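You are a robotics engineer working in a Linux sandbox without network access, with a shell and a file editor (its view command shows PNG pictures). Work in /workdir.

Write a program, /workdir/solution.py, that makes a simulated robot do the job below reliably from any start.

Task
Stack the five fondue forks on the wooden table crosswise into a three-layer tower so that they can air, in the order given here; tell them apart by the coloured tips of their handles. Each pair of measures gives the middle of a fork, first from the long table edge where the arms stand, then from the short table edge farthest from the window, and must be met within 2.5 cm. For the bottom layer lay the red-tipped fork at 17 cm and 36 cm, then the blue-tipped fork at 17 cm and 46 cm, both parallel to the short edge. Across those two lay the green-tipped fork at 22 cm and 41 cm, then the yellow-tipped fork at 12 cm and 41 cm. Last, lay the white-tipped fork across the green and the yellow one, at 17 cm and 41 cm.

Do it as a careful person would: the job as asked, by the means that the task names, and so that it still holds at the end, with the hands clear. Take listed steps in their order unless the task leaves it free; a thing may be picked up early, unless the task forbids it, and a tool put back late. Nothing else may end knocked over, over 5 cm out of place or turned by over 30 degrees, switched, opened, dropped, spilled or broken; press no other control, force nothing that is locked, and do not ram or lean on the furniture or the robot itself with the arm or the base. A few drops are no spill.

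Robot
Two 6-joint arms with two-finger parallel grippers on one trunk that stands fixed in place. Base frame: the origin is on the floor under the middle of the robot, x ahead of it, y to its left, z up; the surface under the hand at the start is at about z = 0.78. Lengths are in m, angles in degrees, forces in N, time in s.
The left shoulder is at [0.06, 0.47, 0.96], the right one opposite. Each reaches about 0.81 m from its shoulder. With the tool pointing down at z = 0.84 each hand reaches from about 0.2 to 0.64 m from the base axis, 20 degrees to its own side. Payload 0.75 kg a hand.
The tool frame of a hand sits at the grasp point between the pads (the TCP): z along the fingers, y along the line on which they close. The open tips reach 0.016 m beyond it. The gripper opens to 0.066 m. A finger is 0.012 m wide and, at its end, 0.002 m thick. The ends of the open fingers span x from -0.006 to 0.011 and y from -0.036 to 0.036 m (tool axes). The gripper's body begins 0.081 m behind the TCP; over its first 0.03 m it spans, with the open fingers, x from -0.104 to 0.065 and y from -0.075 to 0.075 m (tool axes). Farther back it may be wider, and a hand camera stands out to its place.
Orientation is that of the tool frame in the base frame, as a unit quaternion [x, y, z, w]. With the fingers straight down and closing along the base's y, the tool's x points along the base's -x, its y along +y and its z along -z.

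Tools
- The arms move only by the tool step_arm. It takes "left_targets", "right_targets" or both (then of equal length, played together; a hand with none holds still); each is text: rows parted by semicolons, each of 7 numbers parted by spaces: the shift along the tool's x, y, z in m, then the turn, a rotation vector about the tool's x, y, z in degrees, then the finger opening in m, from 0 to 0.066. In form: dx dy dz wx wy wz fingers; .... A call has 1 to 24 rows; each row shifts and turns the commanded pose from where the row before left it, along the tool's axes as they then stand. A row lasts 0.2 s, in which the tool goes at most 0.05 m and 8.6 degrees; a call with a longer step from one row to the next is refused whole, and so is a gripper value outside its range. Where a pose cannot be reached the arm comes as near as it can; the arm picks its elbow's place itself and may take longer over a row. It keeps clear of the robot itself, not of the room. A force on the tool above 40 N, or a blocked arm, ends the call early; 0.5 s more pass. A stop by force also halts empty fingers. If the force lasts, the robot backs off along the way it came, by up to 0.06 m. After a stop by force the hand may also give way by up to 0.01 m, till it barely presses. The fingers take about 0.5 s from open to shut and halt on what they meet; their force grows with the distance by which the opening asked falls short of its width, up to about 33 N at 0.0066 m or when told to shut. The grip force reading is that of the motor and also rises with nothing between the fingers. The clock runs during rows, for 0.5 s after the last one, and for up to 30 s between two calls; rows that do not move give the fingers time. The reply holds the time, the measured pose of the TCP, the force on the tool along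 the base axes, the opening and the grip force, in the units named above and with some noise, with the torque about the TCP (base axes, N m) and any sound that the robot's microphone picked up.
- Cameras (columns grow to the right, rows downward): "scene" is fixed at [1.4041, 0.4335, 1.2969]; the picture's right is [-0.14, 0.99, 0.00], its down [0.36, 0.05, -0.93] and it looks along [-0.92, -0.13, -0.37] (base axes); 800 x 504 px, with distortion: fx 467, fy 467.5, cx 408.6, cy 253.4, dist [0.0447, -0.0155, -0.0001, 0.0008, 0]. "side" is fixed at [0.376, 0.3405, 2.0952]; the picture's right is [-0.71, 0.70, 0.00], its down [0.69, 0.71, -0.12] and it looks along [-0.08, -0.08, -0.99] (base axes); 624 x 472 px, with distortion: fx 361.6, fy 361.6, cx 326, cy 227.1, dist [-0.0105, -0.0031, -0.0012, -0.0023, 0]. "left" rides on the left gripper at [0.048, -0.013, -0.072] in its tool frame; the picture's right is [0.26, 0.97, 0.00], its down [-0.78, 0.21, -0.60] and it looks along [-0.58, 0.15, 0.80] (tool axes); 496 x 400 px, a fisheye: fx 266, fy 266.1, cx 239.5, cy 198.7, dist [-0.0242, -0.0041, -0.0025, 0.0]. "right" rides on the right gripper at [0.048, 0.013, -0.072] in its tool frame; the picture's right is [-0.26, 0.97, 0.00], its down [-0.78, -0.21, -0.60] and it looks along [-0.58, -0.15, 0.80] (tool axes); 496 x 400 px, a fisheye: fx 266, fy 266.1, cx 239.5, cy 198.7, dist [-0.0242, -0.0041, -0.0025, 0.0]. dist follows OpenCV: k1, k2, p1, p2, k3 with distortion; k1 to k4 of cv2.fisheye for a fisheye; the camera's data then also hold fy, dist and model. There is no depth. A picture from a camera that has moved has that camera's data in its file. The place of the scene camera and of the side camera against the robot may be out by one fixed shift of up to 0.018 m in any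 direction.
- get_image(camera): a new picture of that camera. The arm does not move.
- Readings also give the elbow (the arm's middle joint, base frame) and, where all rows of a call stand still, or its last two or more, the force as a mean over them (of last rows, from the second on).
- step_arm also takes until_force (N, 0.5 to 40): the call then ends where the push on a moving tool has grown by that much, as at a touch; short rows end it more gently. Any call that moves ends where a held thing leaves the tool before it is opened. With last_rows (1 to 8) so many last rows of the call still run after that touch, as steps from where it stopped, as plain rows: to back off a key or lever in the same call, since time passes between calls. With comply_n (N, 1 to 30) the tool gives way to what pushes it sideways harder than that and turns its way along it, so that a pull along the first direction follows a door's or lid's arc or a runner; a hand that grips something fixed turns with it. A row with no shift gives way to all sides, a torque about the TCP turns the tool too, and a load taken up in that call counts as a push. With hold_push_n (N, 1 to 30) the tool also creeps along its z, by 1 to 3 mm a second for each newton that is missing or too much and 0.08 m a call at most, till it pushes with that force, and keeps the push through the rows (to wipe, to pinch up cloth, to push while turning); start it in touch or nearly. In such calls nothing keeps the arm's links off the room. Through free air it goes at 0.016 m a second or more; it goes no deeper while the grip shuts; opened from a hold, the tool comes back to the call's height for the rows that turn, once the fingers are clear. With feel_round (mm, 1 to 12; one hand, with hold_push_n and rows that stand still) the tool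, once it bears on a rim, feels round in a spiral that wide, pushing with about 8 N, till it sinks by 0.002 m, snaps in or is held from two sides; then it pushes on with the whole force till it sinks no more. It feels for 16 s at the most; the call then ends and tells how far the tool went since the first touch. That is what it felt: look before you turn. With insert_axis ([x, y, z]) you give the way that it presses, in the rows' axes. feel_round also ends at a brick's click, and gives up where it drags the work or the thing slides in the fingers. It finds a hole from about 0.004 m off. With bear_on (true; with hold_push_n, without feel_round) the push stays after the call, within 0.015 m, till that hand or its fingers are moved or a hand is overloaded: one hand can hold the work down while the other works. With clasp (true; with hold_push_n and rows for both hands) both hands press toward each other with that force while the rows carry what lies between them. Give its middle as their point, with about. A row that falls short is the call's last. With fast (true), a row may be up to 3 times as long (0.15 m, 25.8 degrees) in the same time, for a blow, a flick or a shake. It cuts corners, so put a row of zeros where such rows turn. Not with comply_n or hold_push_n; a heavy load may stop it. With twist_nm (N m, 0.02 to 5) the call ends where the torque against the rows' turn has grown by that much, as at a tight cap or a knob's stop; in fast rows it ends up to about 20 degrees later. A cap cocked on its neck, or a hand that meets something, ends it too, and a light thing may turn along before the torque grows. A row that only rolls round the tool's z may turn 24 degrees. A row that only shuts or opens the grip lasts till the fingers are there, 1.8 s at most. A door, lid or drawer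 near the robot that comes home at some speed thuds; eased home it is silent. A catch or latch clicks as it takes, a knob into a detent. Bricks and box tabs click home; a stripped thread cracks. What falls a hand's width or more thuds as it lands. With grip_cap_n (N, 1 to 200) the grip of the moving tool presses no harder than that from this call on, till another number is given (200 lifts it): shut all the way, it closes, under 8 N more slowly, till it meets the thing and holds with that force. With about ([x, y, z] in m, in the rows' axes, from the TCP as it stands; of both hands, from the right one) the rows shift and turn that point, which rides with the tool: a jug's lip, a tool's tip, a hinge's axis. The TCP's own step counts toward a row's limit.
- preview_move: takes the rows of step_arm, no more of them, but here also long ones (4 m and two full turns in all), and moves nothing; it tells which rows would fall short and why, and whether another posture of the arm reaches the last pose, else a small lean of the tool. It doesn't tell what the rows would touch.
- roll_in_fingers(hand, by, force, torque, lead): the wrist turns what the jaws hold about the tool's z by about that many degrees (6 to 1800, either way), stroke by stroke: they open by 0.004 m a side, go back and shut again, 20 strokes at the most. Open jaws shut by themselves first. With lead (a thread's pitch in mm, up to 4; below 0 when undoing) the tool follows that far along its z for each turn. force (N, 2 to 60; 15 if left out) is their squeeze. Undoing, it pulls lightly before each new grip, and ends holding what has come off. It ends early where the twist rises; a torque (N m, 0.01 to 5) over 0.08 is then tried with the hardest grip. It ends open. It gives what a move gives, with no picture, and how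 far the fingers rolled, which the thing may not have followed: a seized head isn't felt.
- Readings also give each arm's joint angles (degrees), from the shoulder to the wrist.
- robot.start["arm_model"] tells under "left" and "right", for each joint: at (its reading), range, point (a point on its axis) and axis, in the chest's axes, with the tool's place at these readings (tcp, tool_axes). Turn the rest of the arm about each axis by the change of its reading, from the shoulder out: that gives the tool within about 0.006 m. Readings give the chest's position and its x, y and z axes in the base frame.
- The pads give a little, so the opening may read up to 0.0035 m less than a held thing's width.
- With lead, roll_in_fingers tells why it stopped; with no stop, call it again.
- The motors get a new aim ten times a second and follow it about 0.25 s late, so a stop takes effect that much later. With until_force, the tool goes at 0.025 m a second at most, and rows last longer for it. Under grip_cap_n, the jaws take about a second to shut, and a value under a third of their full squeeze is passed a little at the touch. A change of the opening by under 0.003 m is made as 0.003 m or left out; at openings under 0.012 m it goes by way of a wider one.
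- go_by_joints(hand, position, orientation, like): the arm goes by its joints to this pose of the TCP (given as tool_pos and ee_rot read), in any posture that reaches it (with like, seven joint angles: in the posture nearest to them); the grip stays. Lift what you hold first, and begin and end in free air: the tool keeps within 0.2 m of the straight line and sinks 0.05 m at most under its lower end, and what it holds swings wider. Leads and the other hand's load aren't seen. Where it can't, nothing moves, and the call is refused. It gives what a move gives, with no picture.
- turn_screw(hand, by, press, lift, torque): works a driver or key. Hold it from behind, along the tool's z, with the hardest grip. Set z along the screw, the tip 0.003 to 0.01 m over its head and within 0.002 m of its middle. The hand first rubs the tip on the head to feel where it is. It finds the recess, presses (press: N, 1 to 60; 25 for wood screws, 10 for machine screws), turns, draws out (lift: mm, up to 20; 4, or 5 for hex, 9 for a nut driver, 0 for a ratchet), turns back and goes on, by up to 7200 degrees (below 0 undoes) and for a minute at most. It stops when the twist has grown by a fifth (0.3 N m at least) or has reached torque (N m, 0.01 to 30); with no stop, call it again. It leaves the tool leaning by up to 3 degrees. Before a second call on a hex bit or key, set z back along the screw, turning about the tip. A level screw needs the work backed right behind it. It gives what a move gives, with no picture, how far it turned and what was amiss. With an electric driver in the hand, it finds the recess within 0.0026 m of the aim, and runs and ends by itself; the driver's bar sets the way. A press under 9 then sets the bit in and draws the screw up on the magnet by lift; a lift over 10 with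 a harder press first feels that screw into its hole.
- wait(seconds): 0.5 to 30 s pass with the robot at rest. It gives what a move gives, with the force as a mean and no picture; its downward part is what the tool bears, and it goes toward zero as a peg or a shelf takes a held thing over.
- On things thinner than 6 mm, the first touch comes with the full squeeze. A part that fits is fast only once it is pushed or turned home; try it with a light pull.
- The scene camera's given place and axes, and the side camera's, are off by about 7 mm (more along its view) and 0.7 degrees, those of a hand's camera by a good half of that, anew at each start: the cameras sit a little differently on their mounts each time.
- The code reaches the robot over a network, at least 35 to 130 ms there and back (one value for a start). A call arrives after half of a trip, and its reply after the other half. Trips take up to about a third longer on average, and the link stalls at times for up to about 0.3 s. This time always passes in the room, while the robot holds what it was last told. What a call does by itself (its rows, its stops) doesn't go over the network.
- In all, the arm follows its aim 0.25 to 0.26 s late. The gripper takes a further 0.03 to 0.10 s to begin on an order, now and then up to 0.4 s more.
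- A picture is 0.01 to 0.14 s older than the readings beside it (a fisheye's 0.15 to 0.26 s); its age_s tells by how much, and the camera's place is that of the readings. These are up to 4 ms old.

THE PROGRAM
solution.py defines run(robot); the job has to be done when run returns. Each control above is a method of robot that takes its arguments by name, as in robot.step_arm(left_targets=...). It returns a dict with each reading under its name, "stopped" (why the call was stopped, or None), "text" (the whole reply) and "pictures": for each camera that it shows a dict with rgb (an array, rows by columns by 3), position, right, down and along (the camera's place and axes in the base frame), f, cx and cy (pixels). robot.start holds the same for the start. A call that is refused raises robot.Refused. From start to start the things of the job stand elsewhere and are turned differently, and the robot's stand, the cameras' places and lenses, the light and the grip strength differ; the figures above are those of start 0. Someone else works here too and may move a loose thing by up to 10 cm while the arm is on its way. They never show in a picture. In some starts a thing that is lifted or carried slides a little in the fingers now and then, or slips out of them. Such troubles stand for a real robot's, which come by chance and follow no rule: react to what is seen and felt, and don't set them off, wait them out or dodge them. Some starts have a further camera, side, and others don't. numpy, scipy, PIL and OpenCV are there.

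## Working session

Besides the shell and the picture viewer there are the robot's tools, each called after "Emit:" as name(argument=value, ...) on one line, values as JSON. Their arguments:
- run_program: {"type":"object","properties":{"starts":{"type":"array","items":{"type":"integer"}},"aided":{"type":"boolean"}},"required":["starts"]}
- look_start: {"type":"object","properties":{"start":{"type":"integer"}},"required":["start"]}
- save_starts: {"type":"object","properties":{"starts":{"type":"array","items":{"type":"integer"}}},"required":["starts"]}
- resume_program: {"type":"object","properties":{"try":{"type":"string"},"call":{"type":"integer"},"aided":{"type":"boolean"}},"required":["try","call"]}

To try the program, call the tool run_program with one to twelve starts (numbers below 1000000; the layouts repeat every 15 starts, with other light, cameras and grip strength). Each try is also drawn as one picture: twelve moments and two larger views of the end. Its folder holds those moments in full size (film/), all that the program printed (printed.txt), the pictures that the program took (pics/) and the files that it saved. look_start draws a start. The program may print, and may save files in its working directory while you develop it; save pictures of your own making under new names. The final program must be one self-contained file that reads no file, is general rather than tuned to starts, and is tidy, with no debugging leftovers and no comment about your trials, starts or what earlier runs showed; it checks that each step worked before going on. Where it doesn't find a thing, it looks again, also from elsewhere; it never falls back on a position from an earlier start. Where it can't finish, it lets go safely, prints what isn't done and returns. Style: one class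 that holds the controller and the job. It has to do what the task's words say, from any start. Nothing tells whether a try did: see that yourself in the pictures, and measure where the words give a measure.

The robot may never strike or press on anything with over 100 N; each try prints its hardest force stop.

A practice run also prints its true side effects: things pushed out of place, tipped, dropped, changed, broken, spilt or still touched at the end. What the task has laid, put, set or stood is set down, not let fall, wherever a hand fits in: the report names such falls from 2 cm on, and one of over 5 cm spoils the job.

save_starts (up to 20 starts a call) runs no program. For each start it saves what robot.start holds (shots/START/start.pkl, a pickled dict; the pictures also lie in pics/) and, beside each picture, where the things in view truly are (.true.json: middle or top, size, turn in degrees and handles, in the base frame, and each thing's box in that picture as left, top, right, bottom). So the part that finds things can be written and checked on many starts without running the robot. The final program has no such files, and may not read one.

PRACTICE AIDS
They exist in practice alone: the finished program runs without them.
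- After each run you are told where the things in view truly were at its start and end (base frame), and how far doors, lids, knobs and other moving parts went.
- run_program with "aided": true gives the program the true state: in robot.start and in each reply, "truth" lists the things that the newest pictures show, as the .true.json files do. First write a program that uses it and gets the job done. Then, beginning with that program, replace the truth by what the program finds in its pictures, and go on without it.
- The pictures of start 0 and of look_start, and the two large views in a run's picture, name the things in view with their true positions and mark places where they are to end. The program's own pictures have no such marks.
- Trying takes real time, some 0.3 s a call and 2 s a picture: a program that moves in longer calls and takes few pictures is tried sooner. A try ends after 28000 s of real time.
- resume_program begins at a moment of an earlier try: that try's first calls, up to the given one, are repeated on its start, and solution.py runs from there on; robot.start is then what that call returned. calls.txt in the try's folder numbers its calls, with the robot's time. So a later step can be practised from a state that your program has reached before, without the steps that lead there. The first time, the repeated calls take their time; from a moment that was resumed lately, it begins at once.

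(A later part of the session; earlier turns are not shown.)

Emit:
run_program(starts=[6,0,3,5], aided=true)

```text
start 6: the program ran to its end; ended at 77 s after 80 calls; force stops 0; side effects: none; picture: runs/004_start6/film.png
truly, at the start (base frame, m): fondue fork middle [0.339, 0.194, 0.785], turned 0.0 degrees; table edge top [0.34, 0.4, 0.78], turned 0.0 degrees; fondue fork middle [0.326, 0.221, 0.785], turned 0.0 degrees; fondue fork middle [0.373, -0.263, 0.785], turned 90.0 degrees; fondue fork middle [0.498, -0.267, 0.785], turned 90.0 degrees; fondue fork middle [0.315, 0.36, 0.785], turned 0.0 degrees; kitchen scale tare button middle [0.524, 0.045, 0.799], slid to -0.0 (shut 0.0, open 0.002); chicory leaf middle [0.496, 0.316, 0.785], turned -89.0 degrees; kitchen scale middle [0.61, 0.1, 0.789], turned -90.0 degrees; flake roller crank middle [0.634, -0.39, 0.882], turned to -0.0 degrees (shut 0.0, open 360.0); chicory leaf middle [0.55, 0.318, 0.785], turned -91.0 degrees; apple ring middle [0.622, 0.276, 0.784], turned -97.0 degrees; chicory leaf middle [0.491, 0.443, 0.785], turned -90.0 degrees; muesli bowl middle [0.73, -0.338, 0.808], turned 180.0 degrees; apple ring middle [0.622, 0.365, 0.784], turned -96.0 degrees; chicory leaf middle [0.552, 0.442, 0.785], turned -91.0 degrees
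truly, at the end (base frame, m): fondue fork middle [0.339, 0.194, 0.785], turned 0.0 degrees; table edge top [0.34, 0.4, 0.78], turned 0.0 degrees; fondue fork middle [0.326, 0.221, 0.785], turned 0.0 degrees; fondue fork middle [0.373, -0.263, 0.785], turned 90.0 degrees; fondue fork middle [0.498, -0.267, 0.785], turned 90.0 degrees; fondue fork middle [0.315, 0.36, 0.785], turned 0.0 degrees; chicory leaf middle [0.496, 0.316, 0.785], turned -89.0 degrees; chicory leaf middle [0.491, 0.443, 0.785], turned -90.0 degrees; chicory leaf middle [0.55, 0.318, 0.785], turned -91.0 degrees; chicory leaf middle [0.552, 0.442, 0.785], turned -91.0 degrees; flake roller crank middle [0.634, -0.39, 0.882], turned to -0.0 degrees (shut 0.0, open 360.0); apple ring middle [0.622, 0.276, 0.784], turned -97.0 degrees; apple ring middle [0.622, 0.365, 0.784], turned -96.0 degrees; kitchen scale tare button middle [0.524, 0.045, 0.799], slid to -0.0 (shut 0.0, open 0.002); apple ring middle [0.623, 0.454, 0.784], turned -114.0 degrees; kitchen scale middle [0.61, 0.1, 0.789], turned -90.0 degrees
truly, parts that move: kitchen scale tare button slides from 0 (shut) to 2 (open) mm: -0 at the start, -0 to -0 on the way, -0 at the end; flake roller crank turns from 0 (shut) to 360 (open) degrees: -0 at the start, -0 to -0 on the way, -0 at the end
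0.29 0 every row is in reach
0.28 0 every row is in reach
0.27 0 every row is in reach
0.26 0 every row is in reach
0.25 0 every row is in reach
0.245 -10 every row is in reach
0.245 -15 every row is in reach
0.235 -15 every row is in reach
0.235 -20 every row is in reach
0.22 -25 every row is in reach
dict_keys(['stopped', 'text', 'every row is in reach', 'truth', 'pictures'])
-0.02 every row is in reach
-0.04 every row is in reach
-0.06 left hand would fall short: row 1 (row 1: joint 2 at its end (1 is at the shoulder); short by 0.004 m and 0.0 degrees; no clear posture reaches the last pose from here; it does with the tool turned by

start 0: the program ran to its end; ended at 74 s after 65 calls; force stops 0; side effects: none; picture: runs/004_start0/film.png
truly, at the start (base frame, m): fondue fork middle [0.386, 0.159, 0.785], turned 0.0 degrees; table edge top [0.39, 0.4, 0.78], turned 0.0 degrees; fondue fork middle [0.352, 0.209, 0.785], turned 0.0 degrees; fondue fork middle [0.435, -0.252, 0.785], turned 90.0 degrees; fondue fork middle [0.553, -0.308, 0.785], turned 90.0 degrees; fondue fork middle [0.363, 0.373, 0.785], turned 0.0 degrees; kitchen scale tare button middle [0.574, 0.045, 0.799], slid to -0.0 (shut 0.0, open 0.002); chicory leaf middle [0.546, 0.316, 0.785], turned -89.0 degrees; flake roller crank middle [0.684, -0.39, 0.882], turned to -0.0 degrees (shut 0.0, open 360.0); chicory leaf middle [0.6, 0.318, 0.785], turned -91.0 degrees; kitchen scale middle [0.66, 0.1, 0.789], turned -90.0 degrees; chicory leaf middle [0.541, 0.443, 0.785], turned -90.0 degrees; apple ring middle [0.672, 0.276, 0.784], turned -97.0 degrees
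truly, at the end (base frame, m): fondue fork middle [0.386, 0.159, 0.785], turned 0.0 degrees; table edge top [0.39, 0.4, 0.78], turned 0.0 degrees; fondue fork middle [0.352, 0.209, 0.785], turned 0.0 degrees; fondue fork middle [0.435, -0.252, 0.785], turned 90.0 degrees; fondue fork middle [0.553, -0.308, 0.785], turned 90.0 degrees; fondue fork middle [0.363, 0.373, 0.785], turned 0.0 degrees; chicory leaf middle [0.546, 0.316, 0.785], turned -89.0 degrees; chicory leaf middle [0.541, 0.443, 0.785], turned -90.0 degrees; chicory leaf middle [0.6, 0.318, 0.785], turned -91.0 degrees; chicory leaf middle [0.602, 0.442, 0.785], turned -91.0 degrees; flake roller crank middle [0.684, -0.39, 0.882], turned to -0.0 degrees (shut 0.0, open 360.0); kitchen scale tare button middle [0.574, 0.045, 0.799], slid to -0.0 (shut 0.0, open 0.002); apple ring middle [0.672, 0.276, 0.784], turned -97.0 degrees; apple ring middle [0.672, 0.365, 0.784], turned -96.0 degrees; apple ring middle [0.673, 0.454, 0.784], turned -114.0 degrees; kitchen scale middle [0.66, 0.1, 0.789], turned -90.0 degrees
truly, parts that move: kitchen scale tare button slides from 0 (shut) to 2 (open) mm: -0 at the start, -0 to -0 on the way, -0 at the end; flake roller crank turns from 0 (shut) to 360 (open) degrees: -0 at the start, -0 to -0 on the way, -0 at the end

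start 3: the program ran to its end; ended at 72 s after 65 calls; force stops 0; side effects: none; picture: runs/004_start3/film.png
truly, at the start (base frame, m): fondue fork middle [0.381, 0.12, 0.785], turned 0.0 degrees; table edge top [0.39, 0.35, 0.78], turned 0.0 degrees; fondue fork middle [0.389, 0.207, 0.785], turned 0.0 degrees; fondue fork middle [0.475, -0.334, 0.785], turned 90.0 degrees; fondue fork middle [0.531, -0.353, 0.785], turned 90.0 degrees; fondue fork middle [0.354, 0.257, 0.785], turned 0.0 degrees; kitchen scale tare button middle [0.574, -0.005, 0.799], slid to -0.0 (shut 0.0, open 0.002); chicory leaf middle [0.546, 0.266, 0.785], turned -89.0 degrees; chicory leaf middle [0.6, 0.268, 0.785], turned -91.0 degrees; kitchen scale middle [0.66, 0.05, 0.789], turned -90.0 degrees; chicory leaf middle [0.541, 0.393, 0.785], turned -90.0 degrees; apple ring middle [0.672, 0.226, 0.784], turned -97.0 degrees; flake roller crank middle [0.684, -0.44, 0.882], turned to -0.0 degrees (shut 0.0, open 360.0); chicory leaf middle [0.602, 0.392, 0.785], turned -91.0 degrees; apple ring middle [0.672, 0.315, 0.784], turned -96.0 degrees
truly, at the end (base frame, m): fondue fork middle [0.381, 0.12, 0.785], turned 0.0 degrees; table edge top [0.39, 0.35, 0.78], turned 0.0 degrees; fondue fork middle [0.389, 0.207, 0.785], turned 0.0 degrees; fondue fork middle [0.475, -0.334, 0.785], turned 90.0 degrees; fondue fork middle [0.531, -0.353, 0.785], turned 90.0 degrees; fondue fork middle [0.354, 0.257, 0.785], turned 0.0 degrees; chicory leaf middle [0.546, 0.266, 0.785], turned -89.0 degrees; chicory leaf middle [0.541, 0.393, 0.785], turned -90.0 degrees; chicory leaf middle [0.6, 0.268, 0.785], turned -91.0 degrees; chicory leaf middle [0.602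, 0.392, 0.785], turned -91.0 degrees; apple ring middle [0.672, 0.315, 0.784], turned -96.0 degrees; flake roller crank middle [0.684, -0.44, 0.882], turned to -0.0 degrees (shut 0.0, open 360.0); apple ring middle [0.672, 0.226, 0.784], turned -97.0 degrees; apple ring middle [0.673, 0.404, 0.784], turned -114.0 degrees; kitchen scale tare button middle [0.574, -0.005, 0.799], slid to -0.0 (shut 0.0, open 0.002)
truly, parts that move: kitchen scale tare button slides from 0 (shut) to 2 (open) mm: -0 at the start, -0 to -0 on the way, -0 at the end; flake roller crank turns from 0 (shut) to 360 (open) degrees: -0 at the start, -0 to -0 on the way, -0 at the end

start 5: the program ran to its end; ended at 71 s after 65 calls; force stops 0; side effects: none; picture: runs/004_start5/film.png
truly, at the start (base frame, m): fondue fork middle [0.354, 0.26, 0.785], turned 0.0 degrees; table edge top [0.39, 0.45, 0.78], turned 0.0 degrees; fondue fork middle [0.359, 0.297, 0.785], turned 0.0 degrees; fondue fork middle [0.376, -0.314, 0.785], turned 90.0 degrees; fondue fork middle [0.422, -0.279, 0.785], turned 90.0 degrees; fondue fork middle [0.387, 0.434, 0.785], turned 0.0 degrees; kitchen scale tare button middle [0.574, 0.095, 0.799], slid to -0.0 (shut 0.0, open 0.002); chicory leaf middle [0.546, 0.366, 0.785], turned -89.0 degrees; kitchen scale middle [0.66, 0.15, 0.789], turned -90.0 degrees; chicory leaf middle [0.6, 0.368, 0.785], turned -91.0 degrees; flake roller crank middle [0.684, -0.34, 0.882], turned to -0.0 degrees (shut 0.0, open 360.0)
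truly, at the end (base frame, m): fondue fork middle [0.354, 0.26, 0.785], turned 0.0 degrees; table edge top [0.39, 0.45, 0.78], turned 0.0 degrees; fondue fork middle [0.359, 0.297, 0.785], turned 0.0 degrees; fondue fork middle [0.376, -0.314, 0.785], turned 90.0 degrees; fondue fork middle [0.422, -0.279, 0.785], turned 90.0 degrees; fondue fork middle [0.387, 0.434, 0.785], turned 0.0 degrees; chicory leaf middle [0.546, 0.366, 0.785], turned -89.0 degrees; chicory leaf middle [0.6, 0.368, 0.785], turned -91.0 degrees; chicory leaf middle [0.541, 0.493, 0.785], turned -90.0 degrees; kitchen scale tare button middle [0.574, 0.095, 0.799], slid to -0.0 (shut 0.0, open 0.002); flake roller crank middle [0.684, -0.34, 0.882], turned to -0.0 degrees (shut 0.0, open 360.0); chicory leaf middle [0.602, 0.492, 0.785], turned -91.0 degrees; apple ring middle [0.672, 0.326, 0.784], turned -97.0 degrees; kitchen scale middle [0.66, 0.15, 0.789], turned -90.0 degrees; apple ring middle [0.672, 0.415, 0.784], turned -96.0 degrees; apple ring middle [0.673, 0.504, 0.784], turned -114.0 degrees
truly, parts that move: kitchen scale tare button slides from 0 (shut) to 2 (open) mm: -0 at the start, -0 to -0 on the way, -0 at the end; flake roller crank turns from 0 (shut) to 360 (open) degrees: -0 at the start, -0 to -0 on the way, -0 at the end
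```

```bash
cd /workdir; ls; ls dev runs; cat dev/common.py; cat dev/det.py; cat dev/det2.py
```

```text
dev
pics
runs
shots
solution.py
start0
v
dev:
a1.py
a2.py
a3.py
a4.py
a5.py
aided1.py
common.py
det.py
det2.py
dets.pkl
fing.pkl
fing.py
fing2.py
fing3.py
mont.py
posefit.py

runs:
002_start0
003_start0
003_start3
003_start9
004_start0
004_start3
004_start5
004_start6
import numpy as np, cv2, json, glob, pickle
from scipy.spatial.transform import Rotation as Rot
def camR(p): 
    M=np.array([p['right'],p['down'],p['along']],float).T
    u,_,vt=np.linalg.svd(M); return u@vt
def proj(p,P,R=None,t=None):
    R=camR(p) if R is None else R; t=np.array(p['position']) if t is None else t
    X=(np.atleast_2d(P)-t)@R
    d=np.array(p['dist'])
    if p['model']=='fisheye':
        r=np.hypot(X[:,0],X[:,1]); th=np.arctan2(r,X[:,2]); t2=th*th
        td=th*(1+t2*(d[0]+t2*(d[1]+t2*(d[2]+t2*d[3]))))
        s=td/np.maximum(r,1e-9); x=X[:,0]*s;y=X[:,1]*s
    else:
        a=X[:,0]/X[:,2];b=X[:,1]/X[:,2];r2=a*a+b*b
        k=1+r2*(d[0]+r2*(d[1]+r2*d[4]))
        x=a*k+2*d[2]*a*b+d[3]*(r2+2*a*a); y=b*k+d[2]*(r2+2*b*b)+2*d[3]*a*b
    return np.c_[p['cx']+p['f']*x,p['cy']+p['fy']*y]
def truth(s):
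    seen={}
    for f in sorted(glob.glob(f'/workdir/shots/{s}/pics/*.true.json')):
        for t in json.load(open(f))['things']:
            seen.setdefault((t['name'],tuple(t.get('centre',t.get('top')))),t)
    forks=[t for k,t in seen.items() if 'fork' in k[0]]
    tb=[t for k,t in seen.items() if 'table' in k[0]][0]
    return forks,np.array([tb['top'][0]-0.14,tb['top'][1]-0.85])
def start(s): return pickle.load(open(f'/workdir/shots/{s}/start.pkl','rb'))
def ortho(p,x0,x1,y0,y1,res,z=0.785,R=None,t=None):
    xs=np.arange(x1,x0,-res); ys=np.arange(y1,y0,-res)
    X,Y=np.meshgrid(xs,ys,indexing='ij')
    uv=proj(p,np.c_[X.ravel(),Y.ravel(),np.full(X.size,z)],R,t).reshape(*X.shape,2).astype(np.float32)
    return cv2.remap(p['rgb'],uv[...,0],uv[...,1],cv2.INTER_CUBIC)
from common import *
from scipy import ndimage
def sample(p,img,P,R=None,t=None):
    uv=proj(p,P.reshape(-1,3),R,t).reshape(*P.shape[:-1],2).astype(np.float32)
    return cv2.remap(img,uv[...,0],uv[...,1],cv2.INTER_LINEAR,borderValue=(np.nan,)*4)
def prep(p):
    im=cv2.GaussianBlur(p['rgb'].astype(np.float32),(0,0),0.6)
    l=np.log(im+12)
    f=np.dstack([l[...,0]-l[...,1],l[...,2]-l[...,1],l[...,1]])
    m=(im[...,1]>np.percentile(im[...,1],55))&(f[...,1]<-0.2)
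    return f-np.median(f[m],0)
def detect(p,z=0.785,R=None,t=None,res=0.002):
    f=prep(p); t=np.array(p['position']) if t is None else t
    g=np.arange(-0.4,0.4,res)
    X,Y=np.meshgrid(t[0]+g,t[1]+g,indexing='ij')
    red=sample(p,f[...,0],np.dstack([X,Y,0*X+z]),R,t)
    red=np.clip(np.nan_to_num(red,nan=0),-0.05,0.6)
    red=cv2.GaussianBlur(red,(0,0),0.7)
    best=np.zeros_like(red);ang=np.zeros_like(red)
    for a in np.radians(np.arange(0,180,6)):
        k=np.zeros((25,25),np.float32)
        for s in np.linspace(-11,11,45): k[int(round(12+s*np.cos(a))),int(round(12+s*np.sin(a)))]=1
        A=cv2.filter2D(red,-1,k/k.sum())
        sh=lambda d:cv2.warpAffine(A,np.float32([[1,0,d*np.cos(a)],[0,1,-d*np.sin(a)]]),A.shape[::-1])
        sc=A-np.maximum(sh(5.5),sh(-5.5))
        ang[sc>best]=a;best=np.maximum(best,sc)
    out=[]
    for it in range(12):
        i,j=np.unravel_index(best.argmax(),best.shape)
        sc=best[i,j]
        if sc<0.1:break
        c=np.array([X[i,j],Y[i,j],z]);a=ang[i,j]
        r=refine(p,f,c,a,R,t)
        c,u,s0,s1=r[:4]
        al=(X-c[0])*u[0]+(Y-c[1])*u[1];ac=-(X-c[0])*u[1]+(Y-c[1])*u[0]
        best[(al>s0-0.025)&(al<s1+0.025)&(abs(ac)<0.009)]=0; best[i-2:i+3,j-2:j+3]=0
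        out.append(dict(score=sc,c=c,u=u,s0=s0,s1=s1,strip=r[4],w=r[5]))
    return out
S=np.arange(-160,161)*0.001; T=np.arange(-30,31)*0.0005
def refine(p,f,c,a,R,t):
    for it in range(3):
        u=np.array([np.cos(a),np.sin(a),0]);n=np.array([-u[1],u[0],0])
        st=sample(p,f,c+S[:,None,None]*u+T[None,:,None]*n,R,t)
        red=np.nan_to_num(st[...,0])
        mid=red[:,abs(T)<=0.003].mean(1); fl=red[:,abs(T)>=0.009]
        core=abs(S)<0.02
        hi=np.median(mid[core]);lo=np.median(fl[core])
        on=ndimage.binary_closing(mid>(hi+lo)/2,np.ones(5))
        lab,_=ndimage.label(on); k=np.bincount(lab[core])[1:].argmax()+1 if lab[core].any() else 0
        idx=np.flatnonzero(lab==k); s0,s1=S[idx[0]],S[idx[-1]]
        if it==2 or len(idx)<15:break
        idx=idx[3:-3]
        w=np.clip((red[idx]-lo)/(hi-lo+1e-6)-0.25,0,0.5)*(abs(T)<0.010)
        off=(w*T).sum(1)/(w.sum(1)+1e-9); wd=w.sum(1)
        ok=abs(wd-np.median(wd))<0.25*np.median(wd)+1e-9
        if ok.sum()<5: break
        k1,k0=np.polyfit(S[idx][ok],off[ok],1); m=(s0+s1)/2
        c=c+m*u+(k0+k1*m)*n; a+=np.arctan(k1)
    w=((np.median(red[idx],0)-lo)>(hi-lo)/2).sum()*0.0005
    return c,u,s0,s1,st,w
def logpics(path):
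    L=pickle.load(open(path,'rb')); out=[]
    for e in L:
        if e[0]=='pic': out.append((e[1],e[2],e[3]['pictures'][e[1]],e[3].get('truth'),e[4]))
    return L[0][1],out
if __name__=='__main__':
    import time
    st,P=logpics('../runs/003_start3/log.pkl')
    for h,tag,p,tr,rd in P[:60]:
        if tag.split()[-1] not in('hover','low','up'): continue
        t0=time.time();D=detect(p)
        print(tag,round(time.time()-t0,2),[(round(float(d['score']),2),int((d['s1']-d['s0'])*1000),round(d['w']*1000,1)) for d in D])
from fing2 import *
import warnings; warnings.filterwarnings('ignore')
from types import SimpleNamespace as NS
def unproj(p,uv):
    x=(uv[...,0]-p['cx'])/p['f'];y=(uv[...,1]-p['cy'])/p['fy'];td=np.hypot(x,y);th=td.copy();d=p['dist']
    for _ in range(8): t2=th*th; th=td/(1+t2*(d[0]+t2*(d[1]+t2*(d[2]+t2*d[3]))))
    s=np.sin(th)/np.maximum(td,1e-9); return np.stack([x*s,y*s,np.cos(th)],-1)
def view(p,rd,h,off):
    Rm,tm=mount(p,rd,h); T=Rot.from_quat(rd[h+'_ee_rot']).as_matrix()
    f=prep(p); m=cv2.dilate(mask(p,Rm,tm+off,rd[h+'_opening']),np.ones((5,5)))>0
    yy,xx=np.mgrid[:400,:496]; m|=np.hypot(xx-p['cx'],yy-p['cy'])>268
    f[m]=np.nan
    return NS(p=p,f=f,R=camR(p),t=np.array(p['position'])+T@off,tcp=np.array(rd[h+'_tool_pos']),T=T,h=h,q=np.array(rd[h+'_joint angles']))
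def det(v,z=0.785,R=None,t=None,res=0.002):
    R=v.R if R is None else R;t=v.t if t is None else t
    g=np.arange(-0.36,0.36,res)
    X,Y=np.meshgrid(t[0]+g,t[1]+g,indexing='ij')
    red=sample(v.p,v.f[...,0],np.dstack([X,Y,0*X+z]),R,t)
    ok=np.isfinite(red)&(np.hypot(X-t[0],Y-t[1])<2.0*(t[2]-z)); red=np.clip(np.where(ok,red,0),-0.05,0.6).astype(np.float32); ok=ok.astype(np.float32)
    red=cv2.GaussianBlur(red,(0,0),0.7);okb=cv2.GaussianBlur(ok,(0,0),0.7)
    best=np.zeros_like(red);ang=np.zeros_like(red)
    for a in np.radians(np.arange(0,180,6)):
        k=np.zeros((25,25),np.float32)
        for s in np.linspace(-10,10,41): k[int(round(12+s*np.cos(a))),int(round(12+s*np.sin(a)))]=1
        W=cv2.filter2D(okb,-1,k/k.sum());A=cv2.filter2D(red,-1,k/k.sum())/(W+1e-3)
        A=np.where(W>0.3,A,1).astype(np.float32)
        sh=lambda d:cv2.warpAffine(A,np.float32([[1,0,d*np.cos(a)],[0,1,-d*np.sin(a)]]),A.shape[::-1],borderValue=1)
        sc=np.where(W>0.9,A-np.maximum(sh(5.5),sh(-5.5)),0)
        ang[sc>best]=a;best=np.maximum(best,sc)
    out=[]
    for it in range(10):
        i,j=np.unravel_index(best.argmax(),best.shape)
        sc=best[i,j]
        if sc<0.1:break
        c,u,s0,s1,st,w=refine(v.p,v.f,np.array([X[i,j],Y[i,j],z]),ang[i,j],R,t)
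        al=(X-c[0])*u[0]+(Y-c[1])*u[1];ac=-(X-c[0])*u[1]+(Y-c[1])*u[0]
        best[(al>s0-0.02)&(al<s1+0.02)&(abs(ac)<0.009)]=0; best[i-4:i+5,j-4:j+5]=0
        mid=st[:,abs(T)<=0.003].mean(1)
        seg=lambda a,b:mid[(S>=min(a,b))&(S<=max(a,b))].mean(0)
        out.append(NS(score=sc,c=c,u=u,s0=s0,s1=s1,strip=st,w=w,a=c+s0*u,b=c+s1*u,seg=seg,mid=mid,
            cut0=not np.isfinite(seg(s0-0.004,s0)[0]),cut1=not np.isfinite(seg(s1,s1+0.004)[0])))
    return out
if __name__=='__main__':
    out=[]
    for s in(0,3,9):
        st,P=logpics(f'../runs/003_start{s}/log.pkl')
        off={h:calib(st['pictures'][h],st,h)[0] for h in('left','right')}
        for h,tag,p,tr,rd in P:
            if tag.split()[-1] not in('hover','low','up','open','down'): continue
            v=view(p,rd,h,off[h]); D=det(v)
            for d in D: del d.seg
            v.f=None
            out.append((s,tag,v,D,tr))
            if s==3: print(tag,[(round(float(d.score),2),int((d.s1-d.s0)*1000),round(float(d.w)*1000),int(d.cut0)+int(d.cut1)) for d in D])
    pickle.dump(out,open('dets.pkl','wb'))
```

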